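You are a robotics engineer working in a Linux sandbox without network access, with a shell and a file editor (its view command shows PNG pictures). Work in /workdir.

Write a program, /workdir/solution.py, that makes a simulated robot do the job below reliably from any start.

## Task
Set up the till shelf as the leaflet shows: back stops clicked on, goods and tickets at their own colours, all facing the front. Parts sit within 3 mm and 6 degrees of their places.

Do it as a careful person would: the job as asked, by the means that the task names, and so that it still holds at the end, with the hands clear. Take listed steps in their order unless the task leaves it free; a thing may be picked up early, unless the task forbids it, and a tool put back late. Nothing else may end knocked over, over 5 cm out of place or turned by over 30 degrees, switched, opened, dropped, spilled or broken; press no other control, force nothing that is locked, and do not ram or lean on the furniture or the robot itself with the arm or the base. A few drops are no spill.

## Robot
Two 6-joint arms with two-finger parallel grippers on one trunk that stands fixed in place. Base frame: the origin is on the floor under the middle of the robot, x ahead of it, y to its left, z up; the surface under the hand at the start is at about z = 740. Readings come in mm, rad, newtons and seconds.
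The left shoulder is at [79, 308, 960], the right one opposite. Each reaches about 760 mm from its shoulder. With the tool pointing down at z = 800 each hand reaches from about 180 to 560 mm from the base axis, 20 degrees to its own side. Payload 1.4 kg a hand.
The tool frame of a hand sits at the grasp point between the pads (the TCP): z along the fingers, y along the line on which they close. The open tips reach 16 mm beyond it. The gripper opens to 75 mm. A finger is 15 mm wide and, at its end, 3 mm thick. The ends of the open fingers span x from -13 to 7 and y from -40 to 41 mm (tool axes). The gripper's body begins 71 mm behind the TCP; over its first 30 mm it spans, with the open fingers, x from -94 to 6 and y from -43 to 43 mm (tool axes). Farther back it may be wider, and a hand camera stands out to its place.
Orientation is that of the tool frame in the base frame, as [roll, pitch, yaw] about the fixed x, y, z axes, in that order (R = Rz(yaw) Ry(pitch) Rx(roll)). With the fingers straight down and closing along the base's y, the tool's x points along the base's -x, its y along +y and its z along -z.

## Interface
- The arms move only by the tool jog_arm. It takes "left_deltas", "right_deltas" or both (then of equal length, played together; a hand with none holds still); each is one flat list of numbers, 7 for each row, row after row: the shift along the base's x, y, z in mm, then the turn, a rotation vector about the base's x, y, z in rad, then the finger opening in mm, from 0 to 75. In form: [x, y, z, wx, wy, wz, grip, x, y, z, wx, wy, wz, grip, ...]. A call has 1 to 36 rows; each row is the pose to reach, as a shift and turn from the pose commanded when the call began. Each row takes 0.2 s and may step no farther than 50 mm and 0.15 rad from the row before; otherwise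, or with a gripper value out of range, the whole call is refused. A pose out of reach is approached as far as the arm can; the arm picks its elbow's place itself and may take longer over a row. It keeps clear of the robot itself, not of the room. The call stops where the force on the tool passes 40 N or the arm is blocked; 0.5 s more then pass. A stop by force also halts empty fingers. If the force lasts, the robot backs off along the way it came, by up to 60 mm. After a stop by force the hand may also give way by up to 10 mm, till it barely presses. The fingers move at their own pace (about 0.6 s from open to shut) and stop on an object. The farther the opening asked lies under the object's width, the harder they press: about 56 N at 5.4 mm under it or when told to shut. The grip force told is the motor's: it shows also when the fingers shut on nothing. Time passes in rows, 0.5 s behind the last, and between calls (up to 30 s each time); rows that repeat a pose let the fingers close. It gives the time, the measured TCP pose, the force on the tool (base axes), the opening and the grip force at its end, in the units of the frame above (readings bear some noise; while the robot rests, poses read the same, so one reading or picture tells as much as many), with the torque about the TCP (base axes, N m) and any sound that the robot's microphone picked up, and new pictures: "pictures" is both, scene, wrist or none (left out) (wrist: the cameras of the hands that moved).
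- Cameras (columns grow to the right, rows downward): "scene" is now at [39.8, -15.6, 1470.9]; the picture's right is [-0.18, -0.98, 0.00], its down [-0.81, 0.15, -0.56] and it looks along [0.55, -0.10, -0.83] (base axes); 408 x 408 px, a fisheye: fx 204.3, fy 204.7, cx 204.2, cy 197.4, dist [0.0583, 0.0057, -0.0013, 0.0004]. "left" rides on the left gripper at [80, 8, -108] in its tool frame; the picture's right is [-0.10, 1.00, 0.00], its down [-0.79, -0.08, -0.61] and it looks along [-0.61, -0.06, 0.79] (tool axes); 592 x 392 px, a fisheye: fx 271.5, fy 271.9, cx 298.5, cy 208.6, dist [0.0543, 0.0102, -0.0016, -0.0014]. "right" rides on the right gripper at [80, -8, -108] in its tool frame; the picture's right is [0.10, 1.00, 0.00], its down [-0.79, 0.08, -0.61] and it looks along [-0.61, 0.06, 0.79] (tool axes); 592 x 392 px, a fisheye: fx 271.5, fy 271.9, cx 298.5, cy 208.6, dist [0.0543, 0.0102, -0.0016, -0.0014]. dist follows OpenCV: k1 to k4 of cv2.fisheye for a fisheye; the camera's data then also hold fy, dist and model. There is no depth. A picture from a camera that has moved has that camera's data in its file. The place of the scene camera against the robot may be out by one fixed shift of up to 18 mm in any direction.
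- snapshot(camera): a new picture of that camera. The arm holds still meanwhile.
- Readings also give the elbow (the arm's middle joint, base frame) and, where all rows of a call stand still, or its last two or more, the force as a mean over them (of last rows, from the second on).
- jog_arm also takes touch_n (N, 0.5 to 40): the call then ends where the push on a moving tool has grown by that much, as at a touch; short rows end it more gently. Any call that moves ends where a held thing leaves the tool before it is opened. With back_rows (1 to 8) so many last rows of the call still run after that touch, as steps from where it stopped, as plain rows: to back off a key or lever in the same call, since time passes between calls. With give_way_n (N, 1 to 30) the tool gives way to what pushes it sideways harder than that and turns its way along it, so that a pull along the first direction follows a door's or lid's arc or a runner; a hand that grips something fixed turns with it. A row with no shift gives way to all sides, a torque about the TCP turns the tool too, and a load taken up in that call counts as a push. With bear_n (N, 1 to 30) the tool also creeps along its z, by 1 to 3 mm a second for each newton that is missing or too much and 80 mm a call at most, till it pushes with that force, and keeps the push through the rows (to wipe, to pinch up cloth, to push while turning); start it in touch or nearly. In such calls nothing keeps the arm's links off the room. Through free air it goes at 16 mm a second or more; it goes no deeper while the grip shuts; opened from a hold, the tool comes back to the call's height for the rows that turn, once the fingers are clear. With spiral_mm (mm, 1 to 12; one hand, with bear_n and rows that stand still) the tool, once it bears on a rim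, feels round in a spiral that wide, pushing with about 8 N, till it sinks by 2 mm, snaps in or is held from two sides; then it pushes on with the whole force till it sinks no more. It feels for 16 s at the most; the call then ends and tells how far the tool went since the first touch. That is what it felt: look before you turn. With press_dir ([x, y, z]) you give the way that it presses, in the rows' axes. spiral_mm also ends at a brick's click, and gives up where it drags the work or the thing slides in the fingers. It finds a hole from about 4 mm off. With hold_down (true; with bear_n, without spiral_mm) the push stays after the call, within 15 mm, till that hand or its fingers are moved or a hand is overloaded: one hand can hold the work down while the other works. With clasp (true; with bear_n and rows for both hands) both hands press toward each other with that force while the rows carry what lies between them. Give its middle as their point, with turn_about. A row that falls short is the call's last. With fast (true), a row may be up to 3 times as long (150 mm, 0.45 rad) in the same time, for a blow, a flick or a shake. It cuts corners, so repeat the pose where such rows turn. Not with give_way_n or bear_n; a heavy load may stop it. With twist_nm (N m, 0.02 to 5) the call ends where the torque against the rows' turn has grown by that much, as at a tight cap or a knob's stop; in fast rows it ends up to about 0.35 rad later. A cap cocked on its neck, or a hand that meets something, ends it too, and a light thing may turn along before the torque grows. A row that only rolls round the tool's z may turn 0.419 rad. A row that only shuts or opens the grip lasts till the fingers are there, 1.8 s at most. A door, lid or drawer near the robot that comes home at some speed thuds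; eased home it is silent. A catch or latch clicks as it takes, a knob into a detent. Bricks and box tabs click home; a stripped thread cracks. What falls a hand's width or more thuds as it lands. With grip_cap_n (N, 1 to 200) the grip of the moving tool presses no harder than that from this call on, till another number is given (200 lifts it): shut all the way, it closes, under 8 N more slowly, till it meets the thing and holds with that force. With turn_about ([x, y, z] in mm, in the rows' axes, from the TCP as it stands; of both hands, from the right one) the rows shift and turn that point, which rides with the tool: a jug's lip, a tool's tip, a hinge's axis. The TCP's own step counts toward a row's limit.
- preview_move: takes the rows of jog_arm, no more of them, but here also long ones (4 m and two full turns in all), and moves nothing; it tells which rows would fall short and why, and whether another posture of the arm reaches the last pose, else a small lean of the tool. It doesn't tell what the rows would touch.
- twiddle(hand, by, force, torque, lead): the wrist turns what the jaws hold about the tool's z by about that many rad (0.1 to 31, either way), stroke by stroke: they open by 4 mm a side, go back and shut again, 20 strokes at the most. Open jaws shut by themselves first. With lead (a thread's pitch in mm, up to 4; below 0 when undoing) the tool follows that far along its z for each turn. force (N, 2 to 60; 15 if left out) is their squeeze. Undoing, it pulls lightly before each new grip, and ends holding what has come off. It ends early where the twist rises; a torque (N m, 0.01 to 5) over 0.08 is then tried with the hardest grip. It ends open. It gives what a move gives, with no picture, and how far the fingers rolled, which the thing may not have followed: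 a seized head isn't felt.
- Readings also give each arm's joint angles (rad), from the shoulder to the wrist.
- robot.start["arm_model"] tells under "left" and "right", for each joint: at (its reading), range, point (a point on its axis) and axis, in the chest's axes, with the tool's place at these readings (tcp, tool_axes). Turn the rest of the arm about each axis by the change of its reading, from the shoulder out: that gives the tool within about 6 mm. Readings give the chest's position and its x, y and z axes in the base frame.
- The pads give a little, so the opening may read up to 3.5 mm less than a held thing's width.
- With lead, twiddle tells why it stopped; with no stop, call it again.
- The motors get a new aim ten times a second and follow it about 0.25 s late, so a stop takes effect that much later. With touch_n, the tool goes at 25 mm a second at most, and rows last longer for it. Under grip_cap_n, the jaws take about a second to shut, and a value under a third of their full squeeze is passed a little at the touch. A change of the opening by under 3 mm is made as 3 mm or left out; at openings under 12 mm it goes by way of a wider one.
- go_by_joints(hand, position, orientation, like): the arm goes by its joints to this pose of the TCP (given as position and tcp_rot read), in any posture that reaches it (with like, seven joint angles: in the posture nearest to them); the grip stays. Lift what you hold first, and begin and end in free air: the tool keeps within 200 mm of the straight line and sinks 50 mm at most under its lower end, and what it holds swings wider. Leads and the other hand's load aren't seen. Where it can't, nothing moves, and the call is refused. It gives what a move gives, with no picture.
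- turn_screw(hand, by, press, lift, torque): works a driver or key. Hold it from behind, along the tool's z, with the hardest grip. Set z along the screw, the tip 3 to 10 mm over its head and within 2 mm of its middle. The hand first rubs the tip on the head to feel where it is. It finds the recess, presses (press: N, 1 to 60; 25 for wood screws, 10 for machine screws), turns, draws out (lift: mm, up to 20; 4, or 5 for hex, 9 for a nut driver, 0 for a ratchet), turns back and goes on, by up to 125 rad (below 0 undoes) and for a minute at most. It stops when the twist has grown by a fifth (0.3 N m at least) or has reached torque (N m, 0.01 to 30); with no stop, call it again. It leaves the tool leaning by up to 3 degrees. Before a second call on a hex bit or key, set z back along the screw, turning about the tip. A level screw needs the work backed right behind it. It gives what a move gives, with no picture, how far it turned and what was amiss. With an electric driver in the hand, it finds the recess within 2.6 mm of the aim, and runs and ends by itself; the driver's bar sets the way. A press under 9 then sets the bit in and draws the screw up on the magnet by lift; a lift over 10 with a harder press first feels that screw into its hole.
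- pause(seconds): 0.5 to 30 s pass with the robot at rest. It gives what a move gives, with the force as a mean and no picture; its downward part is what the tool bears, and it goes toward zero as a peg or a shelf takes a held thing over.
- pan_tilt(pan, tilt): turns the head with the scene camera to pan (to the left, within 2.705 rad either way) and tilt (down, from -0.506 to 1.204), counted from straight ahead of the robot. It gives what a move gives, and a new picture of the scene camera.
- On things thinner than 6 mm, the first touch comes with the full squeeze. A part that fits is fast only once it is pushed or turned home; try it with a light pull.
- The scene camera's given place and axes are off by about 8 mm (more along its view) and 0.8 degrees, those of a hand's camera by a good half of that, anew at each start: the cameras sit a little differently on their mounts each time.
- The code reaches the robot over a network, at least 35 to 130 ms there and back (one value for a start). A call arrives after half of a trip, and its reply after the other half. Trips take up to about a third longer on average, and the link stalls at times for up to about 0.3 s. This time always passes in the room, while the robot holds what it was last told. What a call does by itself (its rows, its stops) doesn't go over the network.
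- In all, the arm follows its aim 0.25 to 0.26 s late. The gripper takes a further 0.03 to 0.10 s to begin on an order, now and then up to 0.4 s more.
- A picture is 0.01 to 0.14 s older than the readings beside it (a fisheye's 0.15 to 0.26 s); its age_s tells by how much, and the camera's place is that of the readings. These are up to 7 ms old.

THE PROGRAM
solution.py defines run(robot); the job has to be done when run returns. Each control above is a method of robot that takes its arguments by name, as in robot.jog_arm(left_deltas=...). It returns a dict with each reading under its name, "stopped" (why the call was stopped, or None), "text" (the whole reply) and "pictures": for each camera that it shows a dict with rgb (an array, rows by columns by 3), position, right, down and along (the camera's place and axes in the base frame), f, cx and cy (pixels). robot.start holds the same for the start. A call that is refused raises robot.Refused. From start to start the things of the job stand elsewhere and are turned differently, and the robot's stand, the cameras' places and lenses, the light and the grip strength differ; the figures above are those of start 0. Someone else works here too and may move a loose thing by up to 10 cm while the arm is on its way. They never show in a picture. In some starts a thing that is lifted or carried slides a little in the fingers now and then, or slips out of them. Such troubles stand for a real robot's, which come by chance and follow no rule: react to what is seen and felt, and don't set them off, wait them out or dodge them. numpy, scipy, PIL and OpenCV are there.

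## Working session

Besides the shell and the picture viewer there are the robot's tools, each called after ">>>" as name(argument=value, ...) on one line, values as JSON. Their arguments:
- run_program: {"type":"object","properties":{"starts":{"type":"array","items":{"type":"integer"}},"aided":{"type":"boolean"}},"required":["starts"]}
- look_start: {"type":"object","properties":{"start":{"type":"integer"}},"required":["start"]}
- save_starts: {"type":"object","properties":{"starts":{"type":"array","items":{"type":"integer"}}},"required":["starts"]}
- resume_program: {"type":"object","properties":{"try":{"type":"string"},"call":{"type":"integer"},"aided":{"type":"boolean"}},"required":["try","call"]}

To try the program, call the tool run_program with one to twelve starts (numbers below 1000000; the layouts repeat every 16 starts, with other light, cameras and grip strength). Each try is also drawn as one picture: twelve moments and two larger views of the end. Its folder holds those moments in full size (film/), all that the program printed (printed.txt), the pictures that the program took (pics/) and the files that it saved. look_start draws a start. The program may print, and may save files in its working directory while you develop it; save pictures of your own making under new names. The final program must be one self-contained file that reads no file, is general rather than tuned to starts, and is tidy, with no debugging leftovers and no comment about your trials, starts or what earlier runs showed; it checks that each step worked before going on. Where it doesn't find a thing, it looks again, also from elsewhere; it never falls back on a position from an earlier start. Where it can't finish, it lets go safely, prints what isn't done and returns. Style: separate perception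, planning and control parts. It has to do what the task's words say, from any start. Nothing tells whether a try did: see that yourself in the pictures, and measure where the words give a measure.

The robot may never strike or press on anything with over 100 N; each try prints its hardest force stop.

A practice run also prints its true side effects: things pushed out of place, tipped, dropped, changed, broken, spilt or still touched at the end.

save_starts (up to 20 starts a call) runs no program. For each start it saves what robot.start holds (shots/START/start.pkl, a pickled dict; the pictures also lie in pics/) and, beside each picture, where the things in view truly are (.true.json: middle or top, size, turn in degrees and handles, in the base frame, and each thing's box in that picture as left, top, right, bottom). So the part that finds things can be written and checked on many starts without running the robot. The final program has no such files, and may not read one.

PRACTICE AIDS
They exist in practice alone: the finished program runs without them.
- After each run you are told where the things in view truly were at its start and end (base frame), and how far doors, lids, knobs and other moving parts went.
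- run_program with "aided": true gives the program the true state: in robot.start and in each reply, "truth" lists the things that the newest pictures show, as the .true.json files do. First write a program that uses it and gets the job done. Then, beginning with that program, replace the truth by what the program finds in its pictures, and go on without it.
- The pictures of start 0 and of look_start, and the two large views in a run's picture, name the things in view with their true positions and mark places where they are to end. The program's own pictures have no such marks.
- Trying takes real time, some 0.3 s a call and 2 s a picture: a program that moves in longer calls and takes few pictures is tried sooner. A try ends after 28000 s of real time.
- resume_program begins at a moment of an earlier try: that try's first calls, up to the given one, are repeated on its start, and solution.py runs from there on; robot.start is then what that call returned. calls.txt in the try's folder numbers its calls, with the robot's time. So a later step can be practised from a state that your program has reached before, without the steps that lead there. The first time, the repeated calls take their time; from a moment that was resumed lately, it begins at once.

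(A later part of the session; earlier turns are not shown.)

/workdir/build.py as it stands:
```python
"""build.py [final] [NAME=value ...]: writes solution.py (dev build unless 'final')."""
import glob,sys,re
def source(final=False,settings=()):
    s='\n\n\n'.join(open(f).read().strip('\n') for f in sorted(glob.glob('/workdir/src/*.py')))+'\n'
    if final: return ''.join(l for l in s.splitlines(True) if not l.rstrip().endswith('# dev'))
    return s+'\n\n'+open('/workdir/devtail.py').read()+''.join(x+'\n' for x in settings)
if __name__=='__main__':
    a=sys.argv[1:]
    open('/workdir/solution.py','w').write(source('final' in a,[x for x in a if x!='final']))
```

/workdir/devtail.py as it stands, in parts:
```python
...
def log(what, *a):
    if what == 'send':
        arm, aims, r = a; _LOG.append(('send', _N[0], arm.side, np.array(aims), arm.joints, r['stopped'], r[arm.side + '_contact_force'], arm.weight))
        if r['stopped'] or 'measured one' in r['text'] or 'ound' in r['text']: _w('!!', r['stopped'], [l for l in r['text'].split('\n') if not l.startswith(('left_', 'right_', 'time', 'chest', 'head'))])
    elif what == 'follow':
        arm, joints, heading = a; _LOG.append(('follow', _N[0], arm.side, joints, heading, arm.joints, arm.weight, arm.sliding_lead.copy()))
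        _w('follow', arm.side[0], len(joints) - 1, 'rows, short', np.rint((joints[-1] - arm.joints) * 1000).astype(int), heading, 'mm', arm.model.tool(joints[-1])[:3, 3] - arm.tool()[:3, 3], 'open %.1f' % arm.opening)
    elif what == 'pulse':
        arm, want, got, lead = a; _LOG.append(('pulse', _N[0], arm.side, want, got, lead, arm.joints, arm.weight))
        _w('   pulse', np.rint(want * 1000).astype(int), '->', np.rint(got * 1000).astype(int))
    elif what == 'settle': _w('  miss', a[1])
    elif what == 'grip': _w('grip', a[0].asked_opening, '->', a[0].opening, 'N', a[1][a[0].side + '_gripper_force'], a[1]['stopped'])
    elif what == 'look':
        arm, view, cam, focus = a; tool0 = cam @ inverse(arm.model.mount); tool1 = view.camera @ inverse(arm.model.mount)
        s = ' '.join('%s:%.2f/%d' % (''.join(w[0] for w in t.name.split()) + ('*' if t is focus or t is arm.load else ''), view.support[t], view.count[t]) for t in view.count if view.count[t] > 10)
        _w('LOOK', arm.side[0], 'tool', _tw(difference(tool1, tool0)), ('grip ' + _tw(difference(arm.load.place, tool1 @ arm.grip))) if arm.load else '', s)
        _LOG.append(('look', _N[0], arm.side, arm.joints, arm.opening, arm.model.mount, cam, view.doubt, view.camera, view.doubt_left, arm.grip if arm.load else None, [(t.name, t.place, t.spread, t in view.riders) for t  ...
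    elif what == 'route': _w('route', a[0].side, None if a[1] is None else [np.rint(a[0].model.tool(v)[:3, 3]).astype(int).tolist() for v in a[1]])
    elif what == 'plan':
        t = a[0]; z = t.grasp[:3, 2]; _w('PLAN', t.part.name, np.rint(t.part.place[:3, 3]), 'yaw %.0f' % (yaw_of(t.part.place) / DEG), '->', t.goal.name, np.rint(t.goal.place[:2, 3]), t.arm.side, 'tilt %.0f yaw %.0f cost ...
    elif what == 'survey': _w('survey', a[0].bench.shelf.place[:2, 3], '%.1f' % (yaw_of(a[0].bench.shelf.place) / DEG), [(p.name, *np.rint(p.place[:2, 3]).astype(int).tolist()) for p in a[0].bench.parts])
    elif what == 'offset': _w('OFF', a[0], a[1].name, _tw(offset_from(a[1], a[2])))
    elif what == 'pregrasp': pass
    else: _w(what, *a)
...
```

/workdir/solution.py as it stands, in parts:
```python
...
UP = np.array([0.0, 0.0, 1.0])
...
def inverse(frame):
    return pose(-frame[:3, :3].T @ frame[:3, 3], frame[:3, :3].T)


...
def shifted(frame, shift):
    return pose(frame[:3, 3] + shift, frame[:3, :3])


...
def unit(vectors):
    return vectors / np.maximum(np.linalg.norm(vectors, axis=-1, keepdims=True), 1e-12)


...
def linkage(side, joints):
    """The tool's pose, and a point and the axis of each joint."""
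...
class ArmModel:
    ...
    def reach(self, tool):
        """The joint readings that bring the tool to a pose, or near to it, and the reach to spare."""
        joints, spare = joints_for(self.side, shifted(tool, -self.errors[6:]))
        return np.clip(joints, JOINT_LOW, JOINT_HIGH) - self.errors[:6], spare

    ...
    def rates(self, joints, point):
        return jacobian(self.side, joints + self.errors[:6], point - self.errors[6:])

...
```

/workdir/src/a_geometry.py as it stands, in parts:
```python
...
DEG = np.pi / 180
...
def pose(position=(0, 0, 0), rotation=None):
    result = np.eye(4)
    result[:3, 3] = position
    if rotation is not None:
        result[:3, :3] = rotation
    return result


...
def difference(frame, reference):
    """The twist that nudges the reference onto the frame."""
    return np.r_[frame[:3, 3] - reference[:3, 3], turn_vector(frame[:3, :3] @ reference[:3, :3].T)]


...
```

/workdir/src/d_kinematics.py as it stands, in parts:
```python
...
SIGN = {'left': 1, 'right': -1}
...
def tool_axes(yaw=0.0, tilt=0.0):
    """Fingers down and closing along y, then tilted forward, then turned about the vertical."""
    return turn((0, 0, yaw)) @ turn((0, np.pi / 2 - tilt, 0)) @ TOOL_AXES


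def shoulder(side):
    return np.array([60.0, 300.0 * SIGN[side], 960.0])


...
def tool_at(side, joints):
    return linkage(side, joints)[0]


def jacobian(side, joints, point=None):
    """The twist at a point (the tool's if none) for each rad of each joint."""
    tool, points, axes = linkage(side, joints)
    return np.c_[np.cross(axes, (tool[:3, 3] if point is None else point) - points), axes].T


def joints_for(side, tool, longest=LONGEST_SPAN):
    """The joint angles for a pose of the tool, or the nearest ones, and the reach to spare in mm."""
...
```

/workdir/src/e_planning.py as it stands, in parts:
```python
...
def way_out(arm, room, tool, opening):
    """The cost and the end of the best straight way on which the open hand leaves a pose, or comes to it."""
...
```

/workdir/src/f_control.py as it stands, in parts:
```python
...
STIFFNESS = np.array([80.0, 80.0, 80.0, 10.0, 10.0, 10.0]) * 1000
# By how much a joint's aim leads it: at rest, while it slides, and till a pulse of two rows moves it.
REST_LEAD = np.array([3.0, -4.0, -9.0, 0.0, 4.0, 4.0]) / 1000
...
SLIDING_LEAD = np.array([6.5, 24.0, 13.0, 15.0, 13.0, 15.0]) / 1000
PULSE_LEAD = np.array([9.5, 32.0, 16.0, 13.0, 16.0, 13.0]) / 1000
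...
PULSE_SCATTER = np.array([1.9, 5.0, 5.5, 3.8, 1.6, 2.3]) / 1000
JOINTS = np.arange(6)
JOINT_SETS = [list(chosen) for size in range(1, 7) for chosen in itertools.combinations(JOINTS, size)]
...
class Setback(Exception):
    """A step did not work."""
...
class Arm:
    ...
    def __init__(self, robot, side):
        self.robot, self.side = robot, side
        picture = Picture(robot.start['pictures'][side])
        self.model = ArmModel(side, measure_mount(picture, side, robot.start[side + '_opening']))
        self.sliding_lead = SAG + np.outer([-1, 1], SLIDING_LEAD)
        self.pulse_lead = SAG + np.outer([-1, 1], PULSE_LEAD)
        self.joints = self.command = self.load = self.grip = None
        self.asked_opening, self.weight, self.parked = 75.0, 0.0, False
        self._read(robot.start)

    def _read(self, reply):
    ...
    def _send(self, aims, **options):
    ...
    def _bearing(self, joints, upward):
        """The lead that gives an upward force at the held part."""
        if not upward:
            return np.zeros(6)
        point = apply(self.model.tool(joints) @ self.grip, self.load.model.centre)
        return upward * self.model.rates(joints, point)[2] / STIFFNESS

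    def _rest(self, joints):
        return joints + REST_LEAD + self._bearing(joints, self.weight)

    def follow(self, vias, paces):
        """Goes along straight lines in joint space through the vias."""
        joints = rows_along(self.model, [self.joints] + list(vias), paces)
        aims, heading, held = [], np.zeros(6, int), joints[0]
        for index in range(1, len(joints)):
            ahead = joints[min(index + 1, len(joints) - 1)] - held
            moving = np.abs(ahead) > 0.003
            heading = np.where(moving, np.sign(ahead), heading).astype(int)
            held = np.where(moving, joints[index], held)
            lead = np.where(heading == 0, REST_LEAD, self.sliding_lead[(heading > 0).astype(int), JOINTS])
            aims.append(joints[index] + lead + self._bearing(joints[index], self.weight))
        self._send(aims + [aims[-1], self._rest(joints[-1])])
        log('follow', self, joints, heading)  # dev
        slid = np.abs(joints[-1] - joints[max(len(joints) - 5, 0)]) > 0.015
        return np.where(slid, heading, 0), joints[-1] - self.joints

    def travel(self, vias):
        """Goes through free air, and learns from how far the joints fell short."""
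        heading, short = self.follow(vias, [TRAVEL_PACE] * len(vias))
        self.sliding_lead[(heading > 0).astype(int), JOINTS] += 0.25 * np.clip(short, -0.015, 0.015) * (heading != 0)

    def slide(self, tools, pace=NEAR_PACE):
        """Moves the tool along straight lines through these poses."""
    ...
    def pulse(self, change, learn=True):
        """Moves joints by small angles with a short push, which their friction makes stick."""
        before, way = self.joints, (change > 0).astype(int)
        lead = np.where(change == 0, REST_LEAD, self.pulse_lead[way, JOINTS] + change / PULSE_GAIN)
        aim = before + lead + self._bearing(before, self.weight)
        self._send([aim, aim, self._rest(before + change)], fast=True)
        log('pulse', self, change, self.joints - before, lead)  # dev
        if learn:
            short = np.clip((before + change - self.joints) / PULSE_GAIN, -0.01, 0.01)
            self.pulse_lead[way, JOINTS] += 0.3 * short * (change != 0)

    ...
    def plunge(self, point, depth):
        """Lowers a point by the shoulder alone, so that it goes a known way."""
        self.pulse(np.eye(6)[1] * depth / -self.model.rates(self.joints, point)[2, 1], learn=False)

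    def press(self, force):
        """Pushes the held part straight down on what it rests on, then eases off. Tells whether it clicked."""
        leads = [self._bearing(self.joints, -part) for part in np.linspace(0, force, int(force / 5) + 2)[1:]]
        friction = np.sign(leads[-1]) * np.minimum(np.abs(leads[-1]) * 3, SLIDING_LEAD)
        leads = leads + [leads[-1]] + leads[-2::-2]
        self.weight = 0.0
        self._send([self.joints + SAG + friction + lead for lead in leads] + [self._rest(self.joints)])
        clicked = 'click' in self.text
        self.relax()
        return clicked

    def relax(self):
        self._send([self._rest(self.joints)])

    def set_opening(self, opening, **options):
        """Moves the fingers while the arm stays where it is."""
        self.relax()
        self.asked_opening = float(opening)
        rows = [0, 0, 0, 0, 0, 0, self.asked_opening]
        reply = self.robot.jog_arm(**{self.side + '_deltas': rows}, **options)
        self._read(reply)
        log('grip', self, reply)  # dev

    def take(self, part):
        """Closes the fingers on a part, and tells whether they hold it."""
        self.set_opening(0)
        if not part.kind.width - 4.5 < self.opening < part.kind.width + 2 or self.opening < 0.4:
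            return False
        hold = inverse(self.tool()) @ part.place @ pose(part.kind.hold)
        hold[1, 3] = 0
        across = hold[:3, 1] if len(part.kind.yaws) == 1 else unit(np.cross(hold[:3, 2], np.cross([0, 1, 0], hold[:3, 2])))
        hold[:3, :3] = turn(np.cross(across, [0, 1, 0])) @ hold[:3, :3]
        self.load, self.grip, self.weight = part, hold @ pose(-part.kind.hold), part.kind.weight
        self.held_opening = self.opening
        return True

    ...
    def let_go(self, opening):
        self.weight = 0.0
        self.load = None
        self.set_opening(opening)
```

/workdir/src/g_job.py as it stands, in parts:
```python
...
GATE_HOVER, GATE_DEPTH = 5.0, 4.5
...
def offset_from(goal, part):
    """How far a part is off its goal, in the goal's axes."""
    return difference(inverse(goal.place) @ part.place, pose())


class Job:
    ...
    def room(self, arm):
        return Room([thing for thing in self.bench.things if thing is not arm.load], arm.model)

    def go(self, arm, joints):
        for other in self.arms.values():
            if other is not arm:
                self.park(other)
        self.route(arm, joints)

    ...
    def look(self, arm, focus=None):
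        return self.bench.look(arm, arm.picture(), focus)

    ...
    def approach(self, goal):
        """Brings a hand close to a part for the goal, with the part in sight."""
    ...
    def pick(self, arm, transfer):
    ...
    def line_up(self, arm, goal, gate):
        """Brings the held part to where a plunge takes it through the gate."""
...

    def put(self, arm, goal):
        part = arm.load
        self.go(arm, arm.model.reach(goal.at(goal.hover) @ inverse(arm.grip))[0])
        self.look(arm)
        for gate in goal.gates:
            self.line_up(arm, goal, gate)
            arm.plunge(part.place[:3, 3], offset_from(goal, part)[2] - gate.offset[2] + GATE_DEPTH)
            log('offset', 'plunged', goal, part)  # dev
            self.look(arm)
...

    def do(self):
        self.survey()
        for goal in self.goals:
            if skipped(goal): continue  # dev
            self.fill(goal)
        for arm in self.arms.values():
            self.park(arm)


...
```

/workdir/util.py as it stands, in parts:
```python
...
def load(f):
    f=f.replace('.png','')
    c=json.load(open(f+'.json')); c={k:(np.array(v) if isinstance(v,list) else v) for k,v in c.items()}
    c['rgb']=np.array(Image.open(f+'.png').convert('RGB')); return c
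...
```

```bash
cd /workdir && cat > tmp/t20.py <<'E'
import sys; sys.path.insert(0,'/workdir')
from dev import *
I=lambda v:np.rint(np.array(v)*1000).astype(int)
for run in sorted(glob.glob('runs/011_*'))[:2]:
    L=pickle.load(open(run+'/log.pkl','rb'))
    for s in SIGN:
        print(run,s)
        for k in range(7):
            E=[e for e in L if e['side']==s and e['tag'][1]==k]
            f=lambda e:-(jacobian(s,e['m']).T@np.r_[e['F'],np.array(e['T'])*1000])/STIFFNESS
            R=[e for e in E if e['tag'][0]=='ramp']; D=[e for e in E if e['tag'][0]=='dither']
            lag=np.array([e['seq'][-1]-e['m'] for e in R]); t=np.array([f(e) for e in R])
            lagd=np.array([e['seq'][-1]-e['m'] for e in D]); td=np.array([f(e) for e in D])
            print(' ',k,'q3 %.2f'%E[0]['m'][2],'B',I(lag.mean(0)),'Bf',I(t.mean(0)),'diff',I((lag-t).mean(0)),'sd',I((lag-t).std(0)),'| dither diff',I((lagd-td).mean(0)),'sd',I((lagd-td).std(0)))
L=pickle.load(open('runs/011_start0/log.pkl','rb'))
for e in [e for e in L if e['side']=='left' and e['tag'][1]==3][:14]:
    print(e['tag'],I(e['seq'][-1]-e['m']),I(-(jacobian('left',e['m']).T@np.r_[e['F'],np.array(e['T'])*1000])/STIFFNESS),e['F'],e['T'])
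E
python tmp/t20.py
```

```text
runs/011_start0 left
  0 q3 1.91 B [ 1 -4 -2  1  0  1] Bf [-1  0 -1 -5 -3  0] diff [ 2 -4 -1  7  2  1] sd [ 7 17 10 53  9  7] | dither diff [ 0  0 -3  4  4 -3] sd [ 2  6  6 17  3  4]
  1 q3 1.39 B [ 2 -9  3 -4  1  1] Bf [-1 -1  0  6 -3  1] diff [  2  -8   3 -11   4   0] sd [ 4 27 11 91  8 15] | dither diff [-4 -1  1 -8 -5 -2] sd [ 2  1  5 11 10  1]
  2 q3 1.20 B [ 0 -3 -1 -2 -2  0] Bf [ 1  0  2 11  1 -1] diff [ -1  -4  -2 -14  -3   1] sd [ 7 24 10 70 17 11] | dither diff [ -2   4   3  34 -12  -6] sd [ 3  2 22 45  3  4]
  3 q3 1.14 B [ 2 -6  6 -5 -1  0] Bf [ 1  0  0  3  0 -1] diff [ 1 -6  6 -9 -1  1] sd [ 4 27 10 63 17  6] | dither diff [-2  1 -8 22  2 -1] sd [ 4  8 21 69  7  3]
  4 q3 1.88 B [ 1 -4 -4 -2  3  2] Bf [ 0 -2  0  3  3  0] diff [ 0 -2 -4 -5  0  2] sd [ 4 21  5 79 25 10] | dither diff [ 5  3 -6 -3 -1  4] sd [ 2  7  2 23 13  5]
  5 q3 1.17 B [ 2 -9  2 -2 -1  0] Bf [-1 -1 -1 -5 -2 -2] diff [ 3 -9  3  3  1  2] sd [ 5 38  8 98 19  8] | dither diff [-1 12 -4 31  2  2] sd [ 6 18 27 58  6  1]
  6 q3 1.32 B [ 2 -4 -4 -2  3  1] Bf [0 0 1 5 2 2] diff [ 1 -4 -5 -8  1 -1] sd [ 7 22  8 59 12  9] | dither diff [-2  2 -1 10 -2 -2] sd [ 3  9  6 27  7  4]
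runs/011_start0 right
  0 q3 1.86 B [-1 -5 -2  2  1  0] Bf [ -1  -1  -3 -17  -4  -2] diff [ 1 -3  1 20  5  2] sd [ 5 23  5 71 17 10] | dither diff [ 1  0  2 -9  3  2] sd [ 2  4  4 33 11  6]
  1 q3 1.43 B [ 1 -3  3 -3 -3  0] Bf [0 2 2 8 0 0] diff [  2  -6   0 -11  -3   0] sd [ 5 23 10 53  6 14] | dither diff [ 1 -4 -2 -8  0  1] sd [ 4  6 14 55 11  6]
  2 q3 1.19 B [-1 -6  4 -4  2  1] Bf [ 3 -3 -2 -3  8  1] diff [-4 -3  6 -1 -6  0] sd [ 3 20 13 59  8  9] | dither diff [ 4 16  5 83 10  9] sd [ 5  6 10 33 11  3]
  3 q3 1.10 B [-2 -3  0 -1  3 -2] Bf [-2  0  0  4 -4  1] diff [-1 -2  0 -6  7 -3] sd [  5  33   7 100  15  14] | dither diff [ -4  -2  -3 -20  -4  -2] sd [ 6  2  3 27 10  4]
  4 q3 1.93 B [-1  4 -6  0  0 -1] Bf [  1  -2  -2 -11   2   3] diff [-2  6 -3 11 -2 -4] sd [ 5 17  8 65 21 13] | dither diff [-2  0 -5 15 -8 -4] sd [ 3  2  9 11  5  2]
  5 q3 1.19 B [  0  -6 -12   4   3   0] Bf [ 1 -3  0  3  3  2] diff [ -1  -3 -11   1  -1  -2] sd [ 2 17 12 49 18 11] | dither diff [-3  3 10 25 -4 -1] sd [ 3  9 20 73  7  5]
  6 q3 1.37 B [-1 -4 -2  0 -2  1] Bf [ 0 -1 -1 -7 -1  1] diff [-2 -3 -1  7 -2 -1] sd [ 4 25 12 86 34  9] | dither diff [ -1  -7  -4 -16   2   1] sd [ 4 10 10 48 11  3]
runs/011_start1 left
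  0 q3 1.90 B [-1 -3  2 -3  1  1] Bf [ 0 -1 -1 -2  0 -1] diff [-1 -3  3 -1  2  2] sd [ 8 18 10 41 17  7] | dither diff [-2 -1 -1  7 -8 -6] sd [ 2  4  5 23  3  1]
  1 q3 1.39 B [-1 -3 -7  0  1 -2] Bf [ 1 -2 -1 -1  3  2] diff [-1 -1 -6  1 -2 -4] sd [ 6 27  5 91  7 16] | dither diff [ 1  1 -3  0  0 -1] sd [ 4  9  3 17  6  3]
  2 q3 1.20 B [ 1 -2  1 -3 -1  0] Bf [-1 -1  0  2 -1  0] diff [ 1 -1  2 -5  0  0] sd [ 8 23  9 60 17 10] | dither diff [  0  -9  -5 -27  -6   2] sd [ 2 12  6 35  5  5]
  3 q3 1.16 B [ 0 -6 -2 -2  1  0] Bf [  1  -1  -2 -10   4   1] diff [-1 -5  0  8 -3 -1] sd [ 6 25  9 70 16  8] | dither diff [ 4  0 -3 37  2  3] sd [ 4  7  7 26  8  4]
  4 q3 1.88 B [-1 -1 -5  0  4  0] Bf [  0  -2  -3 -12   2   0] diff [ 0  1 -2 12  2  0] sd [ 9 21  7 74 17 12] | dither diff [ 0  2  1 15 -4  2] sd [ 4  9  4 29 13  1]
  5 q3 1.18 B [ 1 -3 -7  2 -1  0] Bf [  0  -3  -2 -10  -1  -1] diff [ 1  0 -4 12  1  1] sd [ 7 35  6 98  8 10] | dither diff [-1  1 -8 33  3  0] sd [ 2  9  5 21  5  3]
  6 q3 1.32 B [ 1 -6 -1 -4  4  0] Bf [-1 -2 -1 -3  0  0] diff [ 2 -4  0 -1  3  0] sd [10 21 12 57 10 10] | dither diff [ 3  5  0 14  6  4] sd [ 5 10  7 54 10  9]
runs/011_start1 right
  0 q3 1.86 B [ 0 -3 -2 -2  1  0] Bf [ 1 -1 -1 -3  7  2] diff [-1 -3 -1  2 -6 -2] sd [ 5 24  2 82 13 10] | dither diff [  0  -2  -5 -14   4  -2] sd [ 3  4  2 25  9  5]
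  1 q3 1.44 B [ 0 -2 -1 -2 -2  0] Bf [1 0 0 1 5 3] diff [-1 -2 -1 -3 -7 -3] sd [ 5 22 10 57  9 12] | dither diff [ 1 -8 -8 -8 10  2] sd [ 3  6  3 25  9  2]
  2 q3 1.20 B [ 0 -5 -5  1  2  0] Bf [-1 -1  0  1 -3 -2] diff [ 1 -3 -4  0  5  2] sd [ 4 21 12 59 13  9] | dither diff [ 0 10  2 38  3  4] sd [ 1 12  5 66  4  7]
  3 q3 1.11 B [-1 -2 -4 -2  1  0] Bf [ 0  0  0 -5 -1  2] diff [-1 -2 -4  4  2 -2] sd [  5  31   8 106  15  12] | dither diff [-1 10  3 62 -2  2] sd [ 4  7  8 14  7  2]
  4 q3 1.92 B [-1  1 -5  1  0  1] Bf [ -1  -2  -2 -10  -2   0] diff [ 0  3 -2 11  2  1] sd [ 4 19  8 68 23 14] | dither diff [ 0 -3 -3 15  3  0] sd [3 5 2 9 1 4]
  5 q3 1.18 B [ 2 -5 -3 -2 -1 -1] Bf [-2 -1  0  4 -4 -2] diff [ 4 -4 -3 -6  3  1] sd [ 4 24  6 51  7 12] | dither diff [-2  6  3 50 -4 -2] sd [ 4 11  4 19  7  2]
  6 q3 1.36 B [-1 -4  0 -5 -1 -1] Bf [-3  0  1  4 -8 -2] diff [ 2 -4  0 -9  7  1] sd [ 3 22 10 76 31 10] | dither diff [ -2 -10  -9 -28   1   3] sd [ 3  5  3 26 11  6]
('ramp', 3, 3) [  4 -38  24  13  19   9] [ -2   3  13 102   1   3] [4.1, 1.6, 0.0] [-0.05, -0.09, 0.0]
('ramp', 3, 3) [  4  16  -7 -30 -22  -9] [   2   -9  -22 -146   -4   -4] [-5.9, -1.6, -0.8] [0.08, 0.09, 0.02]
('ramp', 3, 5) [  9 -30   5  13 -14  13] [ 2 -5  4 54  2  4] [2.9, 0.4, -0.8] [0.03, -0.04, 0.05]
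('ramp', 3, 5) [ -5  20  24 -29  15 -13] [-2 12  6  2 -5 -8] [-0.9, 0.2, 1.9] [0.01, 0.02, -0.06]
('ramp', 3, 8) [  4 -39 -15 -15  13  11] [  3  -9  -6 -18   8   5] [0.3, -0.4, -1.2] [-0.03, 0.05, 0.02]
('ramp', 3, 8) [ -3  32   6  17 -16 -10] [ 2  7  6 27  1 -5] [0.6, -0.1, 0.8] [0.07, -0.05, -0.03]
('dither', 3, 0) [  5  -9 -24   6   0   9] [  3  -9  -7 -25   8   5] [-0.2, -0.5, -1.3] [-0.03, 0.02, 0.02]
('dither', 3, 1) [ -1   8 -20   3   4  -2] [-2  1  1  4 -8 -2] [0.0, 0.3, 0.1] [0.03, 0.0, 0.02]
('dither', 3, 2) [ -6  -7 -12   1   0  -2] [ 0  5 11 68  1  0] [3.0, 0.8, 0.6] [-0.02, 0.05, 0.0]
('dither', 3, 3) [-5 -2  8  3  5 -8] [   0   -9  -20 -121    0   -3] [-5.1, -1.4, -1.2] [0.03, -0.05, -0.02]
('pulse', 3, 1) [ 2 -6  8 -9  4 -1] [ 3  8  9 43  5  1] [1.5, 0.0, 1.2] [0.01, 0.03, 0.0]
('pulse', 3, 2) [ 2 -6  5 -5 -8 -4] [  1  -5  -7 -33  -1  -2] [-1.1, -0.4, -0.7] [0.03, 0.01, 0.0]
('pulse', 3, 1) [ 2  7  7 -6 -3  0] [ 2  1  4 26  3  1] [1.4, 0.0, 0.1] [0.02, 0.04, 0.02]
('pulse', 3, 2) [  2 -19   6 -12   9  -1] [ 3  0  9 73  9  3] [3.5, 0.6, -0.2] [-0.03, -0.02, -0.01]
```

```bash
cd /workdir && cat > tmp/t21.py <<'E'
import sys; sys.path.insert(0,'/workdir')
from dev import *
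I=lambda v:np.rint(np.array(v)*1000).astype(int)
R=[]
for run in sorted(glob.glob('runs/011_*')):
    L=pickle.load(open(run+'/log.pkl','rb'))
    for e in L:
        if e['tag'][0]=='ramp':
            sg=np.sign(e['seq'][-1]-e['c0']); R.append((sg,(e['seq'][-1]-e['m'])*1000,(e['m']-e['m0'])*1000,e['tag'][1],e['tag'][2],np.abs(e['seq'][-1]-e['c0'])*1000))
sg,lag,d,k,n,amp=(np.array(x) for x in zip(*R))
for j in (1,2,3):
  for s in (1,-1):
    for rel in (1,-1):
        o=2 if j!=2 else 1
        m=(sg[:,j]==s)&(sg[:,o]*s==rel)&(amp[:,j]>40)&(amp[:,o]>40)
        print('J%d dir %+d other %+d'%(j+1,s,rel),' '.join('n%d %.0f±%.0f'%(nn,lag[m&(n==nn),j].mean(),lag[m&(n==nn),j].std()) for nn in (3,5,8)),'|',np.sort(lag[m,j]).astype(int)[::2])
# unpulsed J3 movers
for run in sorted(glob.glob('runs/011_*')):
    L=pickle.load(open(run+'/log.pkl','rb'))
    for s in SIGN:
        E=[e for e in L if e['side']==s]
        for a,e in zip(E,E[1:]):
            if e['tag'][0]=='pulse' and abs(e['seq'][0][2]-e['seq'][-1][2])<1e-6 and abs(e['m'][2]-e['m0'][2])>.004:
                print(e['tag'],'prev',a['tag'][0],'A',I(a['seq'][0]-a['m0']),'d',I(a['m']-a['m0']),'| now A',I(e['seq'][0]-e['m0']),'d',I(e['m']-e['m0']))
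E
python tmp/t21.py
```

```text
J2 dir +1 other +1 n3 20±5 n5 21±3 n8 22±5 | [10 12 14 15 16 17 18 18 19 19 20 20 20 21 22 22 22 23 23 24 24 25 28 31]
J2 dir +1 other -1 n3 20±5 n5 19±6 n8 21±6 | [11 12 13 14 15 15 16 16 17 17 18 18 18 19 20 22 23 24 25 27 28 30 31]
J2 dir -1 other +1 n3 -24±9 n5 -27±2 n8 -29±5 | [-38 -37 -34 -31 -31 -30 -29 -29 -28 -27 -26 -26 -26 -25 -25 -24 -22 -22 -22 -20 -15 -11  -7]
J2 dir -1 other -1 n3 -29±8 n5 -27±4 n8 -31±7 | [-45 -39 -38 -37 -36 -35 -34 -33 -33 -32 -32 -32 -31 -31 -30 -28 -28 -26 -25 -25 -24 -22 -22 -20 -20 -19 -14]
J3 dir +1 other +1 n3 11±9 n5 15±5 n8 16±5 | [-18   5   6   7   7   8   9  10  11  12  13  13  14  15  15  16  16  16  17  17  19  20  21  24]
J3 dir +1 other -1 n3 15±6 n5 15±4 n8 15±4 | [ 5  7  8  9  9 10 12 12 13 13 14 14 14 15 15 16 16 16 17 17 17 19 19 20 20 22 26]
J3 dir -1 other +1 n3 -18±5 n5 -20±5 n8 -20±4 | [-35 -28 -26 -24 -23 -22 -21 -20 -20 -19 -19 -18 -18 -18 -17 -16 -16 -15 -15 -14 -13 -11  -6]
J3 dir -1 other -1 n3 -19±6 n5 -24±5 n8 -23±5 | [-33 -29 -28 -26 -25 -24 -24 -24 -23 -22 -22 -21 -20 -19 -18 -18 -18 -17 -16 -15 -15 -11  -7]
J4 dir +1 other +1 n3 16±6 n5 14±3 n8 14±4 | [ 2  8  9  9 10 10 10 11 12 12 12 13 14 14 15 15 15 16 16 16 16 17 18 18 18 20 20 21 33]
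J4 dir +1 other -1 n3 15±4 n5 19±2 n8 17±5 | [ 7 10 10 10 14 15 15 16 17 18 18 18 20 22 23]
J4 dir -1 other +1 n3 -19±5 n5 -14±5 n8 -19±5 | [-30 -27 -25 -24 -22 -21 -20 -19 -19 -18 -18 -17 -17 -15 -15 -14 -14 -14 -13 -12 -12 -11 -10  -9  -9  -7]
J4 dir -1 other -1 n3 -18±3 n5 -21±5 n8 -18±3 | [-29 -23 -23 -21 -21 -20 -19 -18 -18 -17 -16 -16 -16 -16 -15 -15 -13 -12]
('pulse', 5, 2) prev pulse A [  9  -9   2 -46  -1 -22] d [ 0 -1  0 -5  0 -2] | now A [12 59  2 36 -1  0] d [ 1 40 -8 27  0  0]
('pulse', 5, 2) prev pulse A [-13  -9  49  48  -1 -29] d [ 2  0 36  8 -2 -1] | now A [  8  -9   2 -38  -1  23] d [  2   0  13 -29   0  10]
('pulse', 5, 2) prev pulse A [ -6  -9 -52  -2  25   0] d [ 0  0 11 -4  1 -1] | now A [ 10  -9   2  34  -1 -20] d [-1  0  4  4  2 -7]
('pulse', 6, 2) prev pulse A [ -6  -4  35  -2   3 -27] d [ 0  2  0 -1  1 -3] | now A [  2 -41  -4  -2 -25 -15] d [ 0  0 -9  1 -6 -3]
('pulse', 1, 1) prev pulse A [-12  23   3  -3 -25 -32] d [-1  1  0 -1 -4 -9] | now A [20 63  3 35 -3 31] d [ 3 11 10  5  0  3]
('pulse', 3, 1) prev pulse A [  7 -31   0 -25  26 -24] d [ -2  -1   3 -10   6  -4] | now A [ 10  -3   0  -1  35 -24] d [-1  0 11 -3  7 -1]
('pulse', 3, 2) prev pulse A [ -2 -59 -16  39  28 -27] d [  1 -16   0   3   1  -2] | now A [ -2 -41   0  16   3 -29] d [-1 -4  4 -2  1 -7]
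('pulse', 5, 2) prev pulse A [  0 -49  32 -23 -20 -37] d [ 0  0 -1  0 -1 -4] | now A [  0  42 -12   4   3   0] d [ 0 21 -9  1 -1  0]
('pulse', 5, 2) prev pulse A [-11  -6   9   4 -35 -39] d [-2  0 -2  3 -4 -6] | now A [  0 -48 -12 -18   3   0] d [ -1  -1 -14   2   0   0]
```

```bash
cd /workdir && cat > exp5.py <<'E'
import pickle
def run(robot):
    LOG=[]; rng=np.random.default_rng(1); cur={}; m={}; cmd={}
    def rd(s,r):
        sg=SIGN[s]; T=pose(r[s+'_position'],Rotation.from_euler('xyz',r[s+'_tcp_rot']).as_matrix())
        a=(np.delete(r[s+'_joint angles'],2)-[0,0,0,0,np.pi/2,0])*[-sg,1,1,1,sg,-sg]
        return (a+joints_for(s,T,np.inf)[0])/2
    def note(r,tag,seq=None):
        for s in SIGN:
            new=rd(s,r); LOG.append(dict(tag=tag,side=s,seq=None if seq is None else np.array(seq[s]),c=cmd[s],m0=m.get(s),m=new,t=r['time_s'],text=r['text'])); m[s]=new
    def call(seq,tag):
        a={s+'_deltas':[float(x) for q in seq[s] for x in list(difference(tool_at(s,q),cur[s]))+[75]] for s in seq}
        r=robot.jog_arm(**a,fast=True)
        for s in seq: cur[s]=tool_at(s,seq[s][-1]); cmd[s]=seq[s][-1]
        note(r,tag,seq)
    def wait(t,tag): note(robot.pause(seconds=t),tag)
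    B=np.array([0,-4,-2,-1.5,0,0])/1000; E=np.eye(6)/1000
    for k,(rad,z,tilt,yaw) in enumerate([(570,860,40,0),(400,900,20,0)]):
        q0={}
        for s,sg in SIGN.items():
            az=15*DEG*sg; T=pose(shoulder(s)*[1,1,0]+[rad*np.cos(az),rad*np.sin(az),z+70],tool_axes(az+yaw*DEG*sg,tilt*DEG))
            q0[s]=joints_for(s,T,500)[0]; T=tool_at(s,q0[s])
            r=robot.go_by_joints(hand=s,position=list(T[:3,3]),orientation=list(Rotation.from_matrix(T[:3,:3]).as_euler('xyz'))); cur[s]=T; m[s]=rd(s,r); cmd[s]=q0[s]
        call({s:[m[s]+B] for s in SIGN},('rest',k)); wait(.5,('wait',k))
        for sg in (1,-1):
            base=dict(m)
            for a in range(6,61,6):
                call({s:[base[s]+B+sg*a*E[2]] for s in SIGN},('stair',k))
            wait(3,('wait',k))
            call({s:[m[s]+B] for s in SIGN},('rest',k))
        for i,a in enumerate((36,-40,42,-46,48,-52)):
            call({s:[m[s]+B+a*E[2]]*2+[m[s]+B+(a-np.sign(a)*20)*E[2]] for s in SIGN},('pulse',k)); wait(.5,('wait',k)); wait(.5,('wait',k))
            call({s:[m[s]+B] for s in SIGN},('rest',k)); wait(.5,('wait',k))
    pickle.dump(LOG,open('log.pkl','wb'))
E
cat src/a_geometry.py src/d_kinematics.py exp5.py > solution.py
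```

```text
(no output)
```

>>> run_program(starts=[0])

```text
start 0: the program ran to its end; ended at 126 s after 116 calls; force stops 0; side effects: none; picture: runs/012_start0/film.png
truly, at the start (base frame, mm): shelf divider middle [540.0, 153.0, 775.0], turned -90.0 degrees; shelf divider middle [540.0, 107.0, 775.0], turned -90.0 degrees; bubble mix bottle middle [539.0, -269.0, 801.0], turned -85.0 degrees; bubble mix bottle middle [639.0, -370.0, 801.0], turned -102.0 degrees; pink price ticket middle [585.0, 225.0, 769.0], turned -90.0 degrees; cotton bud box middle [637.0, -256.0, 799.0], turned -115.0 degrees; cotton bud box middle [435.0, -390.0, 799.0], turned -98.0 degrees; blue price ticket middle [465.0, 225.0, 769.0], turned -90.0 degrees; hand gel bottle middle [465.0, -243.0, 803.0], turned -109.0 degrees; hand gel bottle middle [540.0, -378.0, 803.0], turned -106.0 degrees; green price ticket middle [525.0, 225.0, 769.0], turned -90.0 degrees; back stop middle [443.0, 295.0, 774.0], turned -82.0 degrees; back stop middle [540.0, 312.0, 774.0], turned -81.0 degrees; back stop middle [727.0, 272.0, 774.0], turned -95.0 degrees; till shelf middle [534.0, -50.0, 774.0], turned -90.0 degrees
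truly, at the end (base frame, mm): shelf divider middle [540.0, 153.0, 775.0], turned -90.0 degrees; shelf divider middle [540.0, 107.0, 775.0], turned -90.0 degrees; bubble mix bottle middle [539.0, -269.0, 801.0], turned -85.0 degrees; bubble mix bottle middle [639.0, -370.0, 801.0], turned -102.0 degrees; pink price ticket middle [585.0, 225.0, 769.0], turned -90.0 degrees; cotton bud box middle [637.0, -256.0, 799.0], turned -115.0 degrees; cotton bud box middle [435.0, -390.0, 799.0], turned -98.0 degrees; blue price ticket middle [465.0, 225.0, 769.0], turned -90.0 degrees; hand gel bottle middle [465.0, -243.0, 803.0], turned -109.0 degrees; hand gel bottle middle [540.0, -378.0, 803.0], turned -106.0 degrees; green price ticket middle [525.0, 225.0, 769.0], turned -90.0 degrees; back stop middle [443.0, 295.0, 774.0], turned -82.0 degrees; back stop middle [540.0, 312.0, 774.0], turned -81.0 degrees; back stop middle [727.0, 272.0, 774.0], turned -95.0 degrees; till shelf middle [534.0, -50.0, 774.0], turned -90.0 degrees
```

```bash
cd /workdir && cat > tmp/t22.py <<'E'
import sys; sys.path.insert(0,'/workdir')
from dev import *
I=lambda v:np.rint(np.array(v)*1000).astype(int)
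L=pickle.load(open('runs/012_start0/log.pkl','rb'))
for s in SIGN:
    E=[e for e in L if e['side']==s]; out=''; 
    for e in E:
        t=e['tag'][0]
        if t=='pulse' or (t=='rest' and 'stair' in out[-200:] and 0): out+='\n'
        d=I(e['m']-e['m0']); lead=I(e['c']-e['m'])
        out+=' %s%s %d%s(%d)'%(t[0],'' if t!='pulse' else '%+d'%I(e['seq'][0]-e['m0'])[2],d[2],'' if max(abs(d[1]),abs(d[3]))<2 else '[%d,%d]'%(d[1],d[3]),lead[2])
        if t=='rest' and e['tag'][1]==1 and E[E.index(e)-1]['tag'][1]==0 if 0 else 0: out+='\n'
    print(s,out)
E
python tmp/t22.py
```

```text
left  r -13[0,-14](11) w 0(11) s 1(3) s 4(5) s 6(5) s 5(6) s 15(-3) s 1(2) s 0(8) s 8(6) s 7(5) s 1(10) w 0[1,2](10) r 2(-4) s 0(-8) s 1[-1,-2](-15) s -8(-13) s -1(-18) s -1[-2,-2](-23) s -11[1,3](-19) s 1[-1,-2](-26) s -9(-23) s -10(-19) s -10(-15) w -2(-12) r -1(-1)
 p+34 14(0) w -1(1) w 0(1) r -1(-1) w 0(-1)
 p-42 -16(-6) w 0(-5) w 0(-5) r 0(-2) w 0(-2)
 p+40 24(-4) w 1(-5) w -1(-4) r 0(-2) w 1(-3)
 p-48 -28(0) w 0(0) w 0(0) r -2(0) w 0(0)
 p+46 36[2,2](-10) w 0(-9) w -1(-9) r 0(-2) w 0(-2)
 p-54 -28[-2,-3](-6) w 1(-7) w 0(-7) r 0(-2) w 0(-1) r 16[-1,18](-18) w 0[0,-8](-18) s 0(4) s 1(9) s 3(12) s 1(17) s 17(6) s 9(4) s 1(9) s 1(14) s 8(12) s 6(12) w 2(10) r 0(-2) s -1(-7) s 0(-13) s -4(-15) s -3(-18) s -10(-14) s -7(-13) s -12(-7) s 1(-14) s -8(-12) s 0[-1,-2](-17) w -3(-15) r -1(-1)
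 p+34 12(2) w 0(2) w 0(2) r 0(-2) w 0(-2)
 p-42 -23(1) w 0(2) w 0(2) r 2[-1,-2](-4) w 0(-3)
 p+40 26(-6) w 0(-6) w 0(-6) r 0(-2) w 0(-2)
 p-48 -20(-8) w 0(-8) w 0(-9) r 0(-2) w 0(-2)
 p+46 34(-8) w -2(-7) w 0(-6) r 1[-2,-1](-3) w 0(-3)
 p-54 -34(0) w 0(-1) w 0(-1) r 0(-2) w 0(-2)
right  r -2[-1,-13](0) w 0(0) s 0(4) s 3(7) s 1(12) s 15(3) s -2[1,2](11) s 10[-1,-2](7) s 2(11) s 1(16) s 19[-1,-2](4) s -1[1,2](11) w 1(10) r -1(-1) s -1(-7) s -1(-12) s -2(-17) s -5(-18) s -8(-16) s -1(-21) s -4(-23) s -18(-11) s -3(-14) s -7(-13) w -3(-10) r 2(-4)
 p+34 14(0) w 0(0) w 0(-1) r 0(-2) w 0(-2)
 p-42 -20(-2) w 0(-2) w 0(-2) r 0(-2) w 0(-2)
 p+40 22(-2) w 0(-2) w 0(-2) r 0(-2) w 0(-2)
 p-48 -24[2,1](-4) w 0(-4) w 2[-1,-2](-6) r 1(-3) w 0(-3)
 p+46 34(-8) w -1(-7) w 0(-7) r 0(-2) w 0(-2)
 p-54 -54[2,2](20) w 1(19) w 1(18) r -2(0) w 0(0) r 11[0,20](-13) w -1[1,-3](-12) s 1(3) s 0(9) s 0(15) s 5(15) s 10(11) s 7(9) s 2(14) s 7(13) s 3(16) s 6(16) w 2(14) r -2(0) s 0(-8) s -1(-13) s 1(-20) s -12(-14) s 1(-20) s -14(-12) s -1(-18) s -6(-18) s -4(-20) s -6(-20) w -1(-19) r 0(-2)
 p+34 11(3) w 0(3) w 0(3) r -1(-1) w 0(-1)
 p-42 -19(-3) w 0(-3) w 0(-2) r -1(-1) w 0(-1)
 p+40 12(8) w 0(8) w 0(7) r -1(-1) w 0(-1)
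 p-48 -32(4) w 0(4) w 0(4) r -1(-1) w 0(-1)
 p+46 29(-3) w 0(-3) w 0(-3) r 0(-2) w 0(-1)
 p-54 -23(-11) w 0(-10) w 0(-10) r 0(-2) w 0(-2)
```

```bash
cd /workdir && python - <<'E'
import re
p='src/f_control.py'; s=open(p).read()
a=s.index('# By how much a joint'); b=s.index('JOINTS = np.arange(6)')
s=s[:a]+'''# By how much a joint's aim leads it: to bear the arm, at rest, and on top of that while it slides.
SAG = np.array([0.0, -3.8, -3.0, -1.2, 0.0, 0.0]) / 1000
REST_LEAD = SAG + np.array([2.0, 0.0, 0.0, 0.0, 4.0, 4.0]) / 1000
FRICTION = np.array([7.0, 1.6, 9.8, 12.3, 14.0, 13.0]) / 1000
FRICTION_BY_LEVER = np.array([0.0, 0.051, 0.022, 0.045, 0.0, 0.0]) / 1000
# A pulse of two rows moves a joint once its lead is so many times the friction.
PULSE_THRESHOLD = np.array([1.7, 1.41, 1.28, 1.14, 1.17, 1.12])
PULSE_GAIN = np.array([0.6, 1.1, 1.05, 0.78, 0.62, 0.61])
PULSE_SCATTER = np.array([2.2, 4.5, 5.0, 3.0, 1.6, 1.7]) / 1000
KICK = 0.018
'''+s[b:]
s=s.replace('''        self.sliding_lead = SAG + np.outer([-1, 1], SLIDING_LEAD)
        self.pulse_lead = SAG + np.outer([-1, 1], PULSE_LEAD)
''','''        self.sliding_trim, self.pulse_trim = np.zeros((2, 6)), np.zeros((2, 6))
''')
s=s.replace('''    def _rest(self, joints):
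        return joints + REST_LEAD + self._bearing(joints, self.weight)
''','''    def _friction(self, joints):
        """The lead that each joint's friction takes up. It grows with the hand's lever about the joint."""
        tool, points, axes = linkage(self.side, joints)
        return FRICTION + FRICTION_BY_LEVER * np.abs(np.cross(axes, (tool[:3, 3] + points[5]) / 2 - points)[:, 2])

    def _sliding(self, joints, heading):
        """The aim that keeps the joints sliding, each in its heading of -1, 0 or 1, through this posture."""
        lead = SAG + heading * self._friction(joints) + self.sliding_trim[(heading > 0).astype(int), JOINTS]
        return joints + np.where(heading == 0, REST_LEAD, lead) + self._bearing(joints, self.weight)

    def _rest(self, joints):
        return self._sliding(joints, np.zeros(6))
''')
s=s.replace('''            lead = np.where(heading == 0, REST_LEAD, self.sliding_lead[(heading > 0).astype(int), JOINTS])
            aims.append(joints[index] + lead + self._bearing(joints[index], self.weight))
''','''            aims.append(self._sliding(joints[index], heading))
''')
s=s.replace("self.sliding_lead[(heading > 0).astype(int), JOINTS] += 0.25 *","self.sliding_trim[(heading > 0).astype(int), JOINTS] += 0.15 *")
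s=s.replace('''        lead = np.where(change == 0, REST_LEAD, self.pulse_lead[way, JOINTS] + change / PULSE_GAIN)
''','''        lead = SAG + np.sign(change) * PULSE_THRESHOLD * self._friction(before) + self.pulse_trim[way, JOINTS]
        lead = np.where(change == 0, REST_LEAD, lead + change / PULSE_GAIN)
''')
s=s.replace("self.pulse_lead[way, JOINTS] +=","self.pulse_trim[way, JOINTS] +=")
s=s.replace('''        self.pulse(np.eye(6)[1] * depth / -self.model.rates(self.joints, point)[2, 1], learn=False)
''','''        shoulder_only = np.eye(6)[1] * np.sign(depth)
        end = self.joints + shoulder_only * abs(depth / self.model.rates(self.joints, point)[2, 1])
        aim = self._sliding(end, shoulder_only)
        before = self.joints  # dev
        self._send([aim + KICK * shoulder_only, aim, aim], fast=True)
        log('pulse', self, end - before, self.joints - before, aim - before)  # dev
''')
a=s.index('    def press(self, force):'); b=s.index('    def take(self, part):')
s=s[:a]+'''    def press(self, force):
        """Pushes the held part straight down on what it rests on, then eases off to a light touch."""
        self.weight = 0.0
        pushes = list(np.linspace(0, force, int(force / 5) + 2)[1:])
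        leads = [self._bearing(self.joints, -push) for push in pushes + [force] + pushes[-2::-2] + [LIGHT_TOUCH]]
        friction = self._friction(self.joints)
        aims = [self.joints + SAG + lead + np.clip(lead, -friction, friction) for lead in leads]
        self._send(aims[:-1] + [self.joints + SAG + leads[-1]])
        return 'click' in self.text

    def relax(self):
        self._send([self._rest(self.joints)])

    def set_opening(self, opening, **options):
        """Moves the fingers while the arm stays where it is."""
        self.asked_opening = float(opening)
        rows = [0, 0, 0, 0, 0, 0, self.asked_opening]
        reply = self.robot.jog_arm(**{self.side + '_deltas': rows}, **options)
        self._read(reply)
        log('grip', self, reply)  # dev

'''+s[b:]
s=s.replace("KICK = 0.018\n","KICK, LIGHT_TOUCH = 0.018, 1.0\n")
open(p,'w').write(s)

p='devtail.py'; s=open(p).read()
s=s.replace("arm.sliding_lead.copy()","arm.sliding_trim.copy()")
s=s.replace("if r['stopped'] or 'measured one' in r['text'] or 'ound' in r['text']:","if r['stopped'] or 'measured one' in r['text'] or 'ound' in r['text'] or 'click' in r['text']:")
open(p,'w').write(s)

p='src/g_job.py'; s=open(p).read()
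a=s.index('    def put(self, arm, goal):'); b=s.index('    def do(self):')
s=s[:a]+'''    def pass_gate(self, arm, goal, gate):
        part, height = arm.load, gate.offset[2]
        for _ in range(5):
            self.line_up(arm, goal, gate)
            arm.plunge(part.place[:3, 3], offset_from(goal, part)[2] - height + GATE_DEPTH)
            log('offset', 'plunged', goal, part)  # dev
            self.look(arm)
            log('offset', 'seen', goal, part)  # dev
            if offset_from(goal, part)[2] < (height - 1.5 if height else 1.2):
                return
        raise Setback(f'the {part.name} does not go in')

    def seat(self, arm, goal):
        part = arm.load
        if offset_from(goal, part)[2] > 1.5:
            arm.slide([goal.at((0, 0, -0.5)) @ inverse(arm.grip)], 6)
            log('offset', 'lowered', goal, part)  # dev
        if goal.clicks:
            for force in (10, 16, 22, 28):
                clicked = arm.press(force)
                log('offset', f'pressed {force}', goal, part)  # dev
                if clicked:
                    break
        else:
            arm.press(goal.push)
        self.look(arm)
        log('offset', 'seated', goal, part)  # dev

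    def put(self, arm, goal):
        part = arm.load
        self.go(arm, arm.model.reach(goal.at(goal.hover) @ inverse(arm.grip))[0])
        self.look(arm)
        for gate in goal.gates:
            self.pass_gate(arm, goal, gate)
        self.seat(arm, goal)
        arm.let_go(part.kind.release)
        part.spread = SPREAD_FRESH
        _, away = way_out(arm.model, self.room(arm), arm.tool(), part.kind.release)
        if away is None:
            away = shifted(arm.tool(), STANDOFF * unit(UP - arm.tool()[:3, 2]))
        arm.slide([away])
        self.look(arm)
        log('offset', 'left', goal, part)  # dev
        part.spread = SPREAD_STANDING if goal not in self.goals else SPREAD_SLOTTED
        goal.part = part

    def fill(self, goal):
        while goal.part is None:
            arm, transfer = self.approach(goal)
            self.pick(arm, transfer)
            self.put(arm, transfer.goal)

'''+s[b:]
open(p,'w').write(s)
E
python build.py && python -c "import ast;ast.parse(open('/workdir/solution.py').read())"
```

```text
(no output)
```

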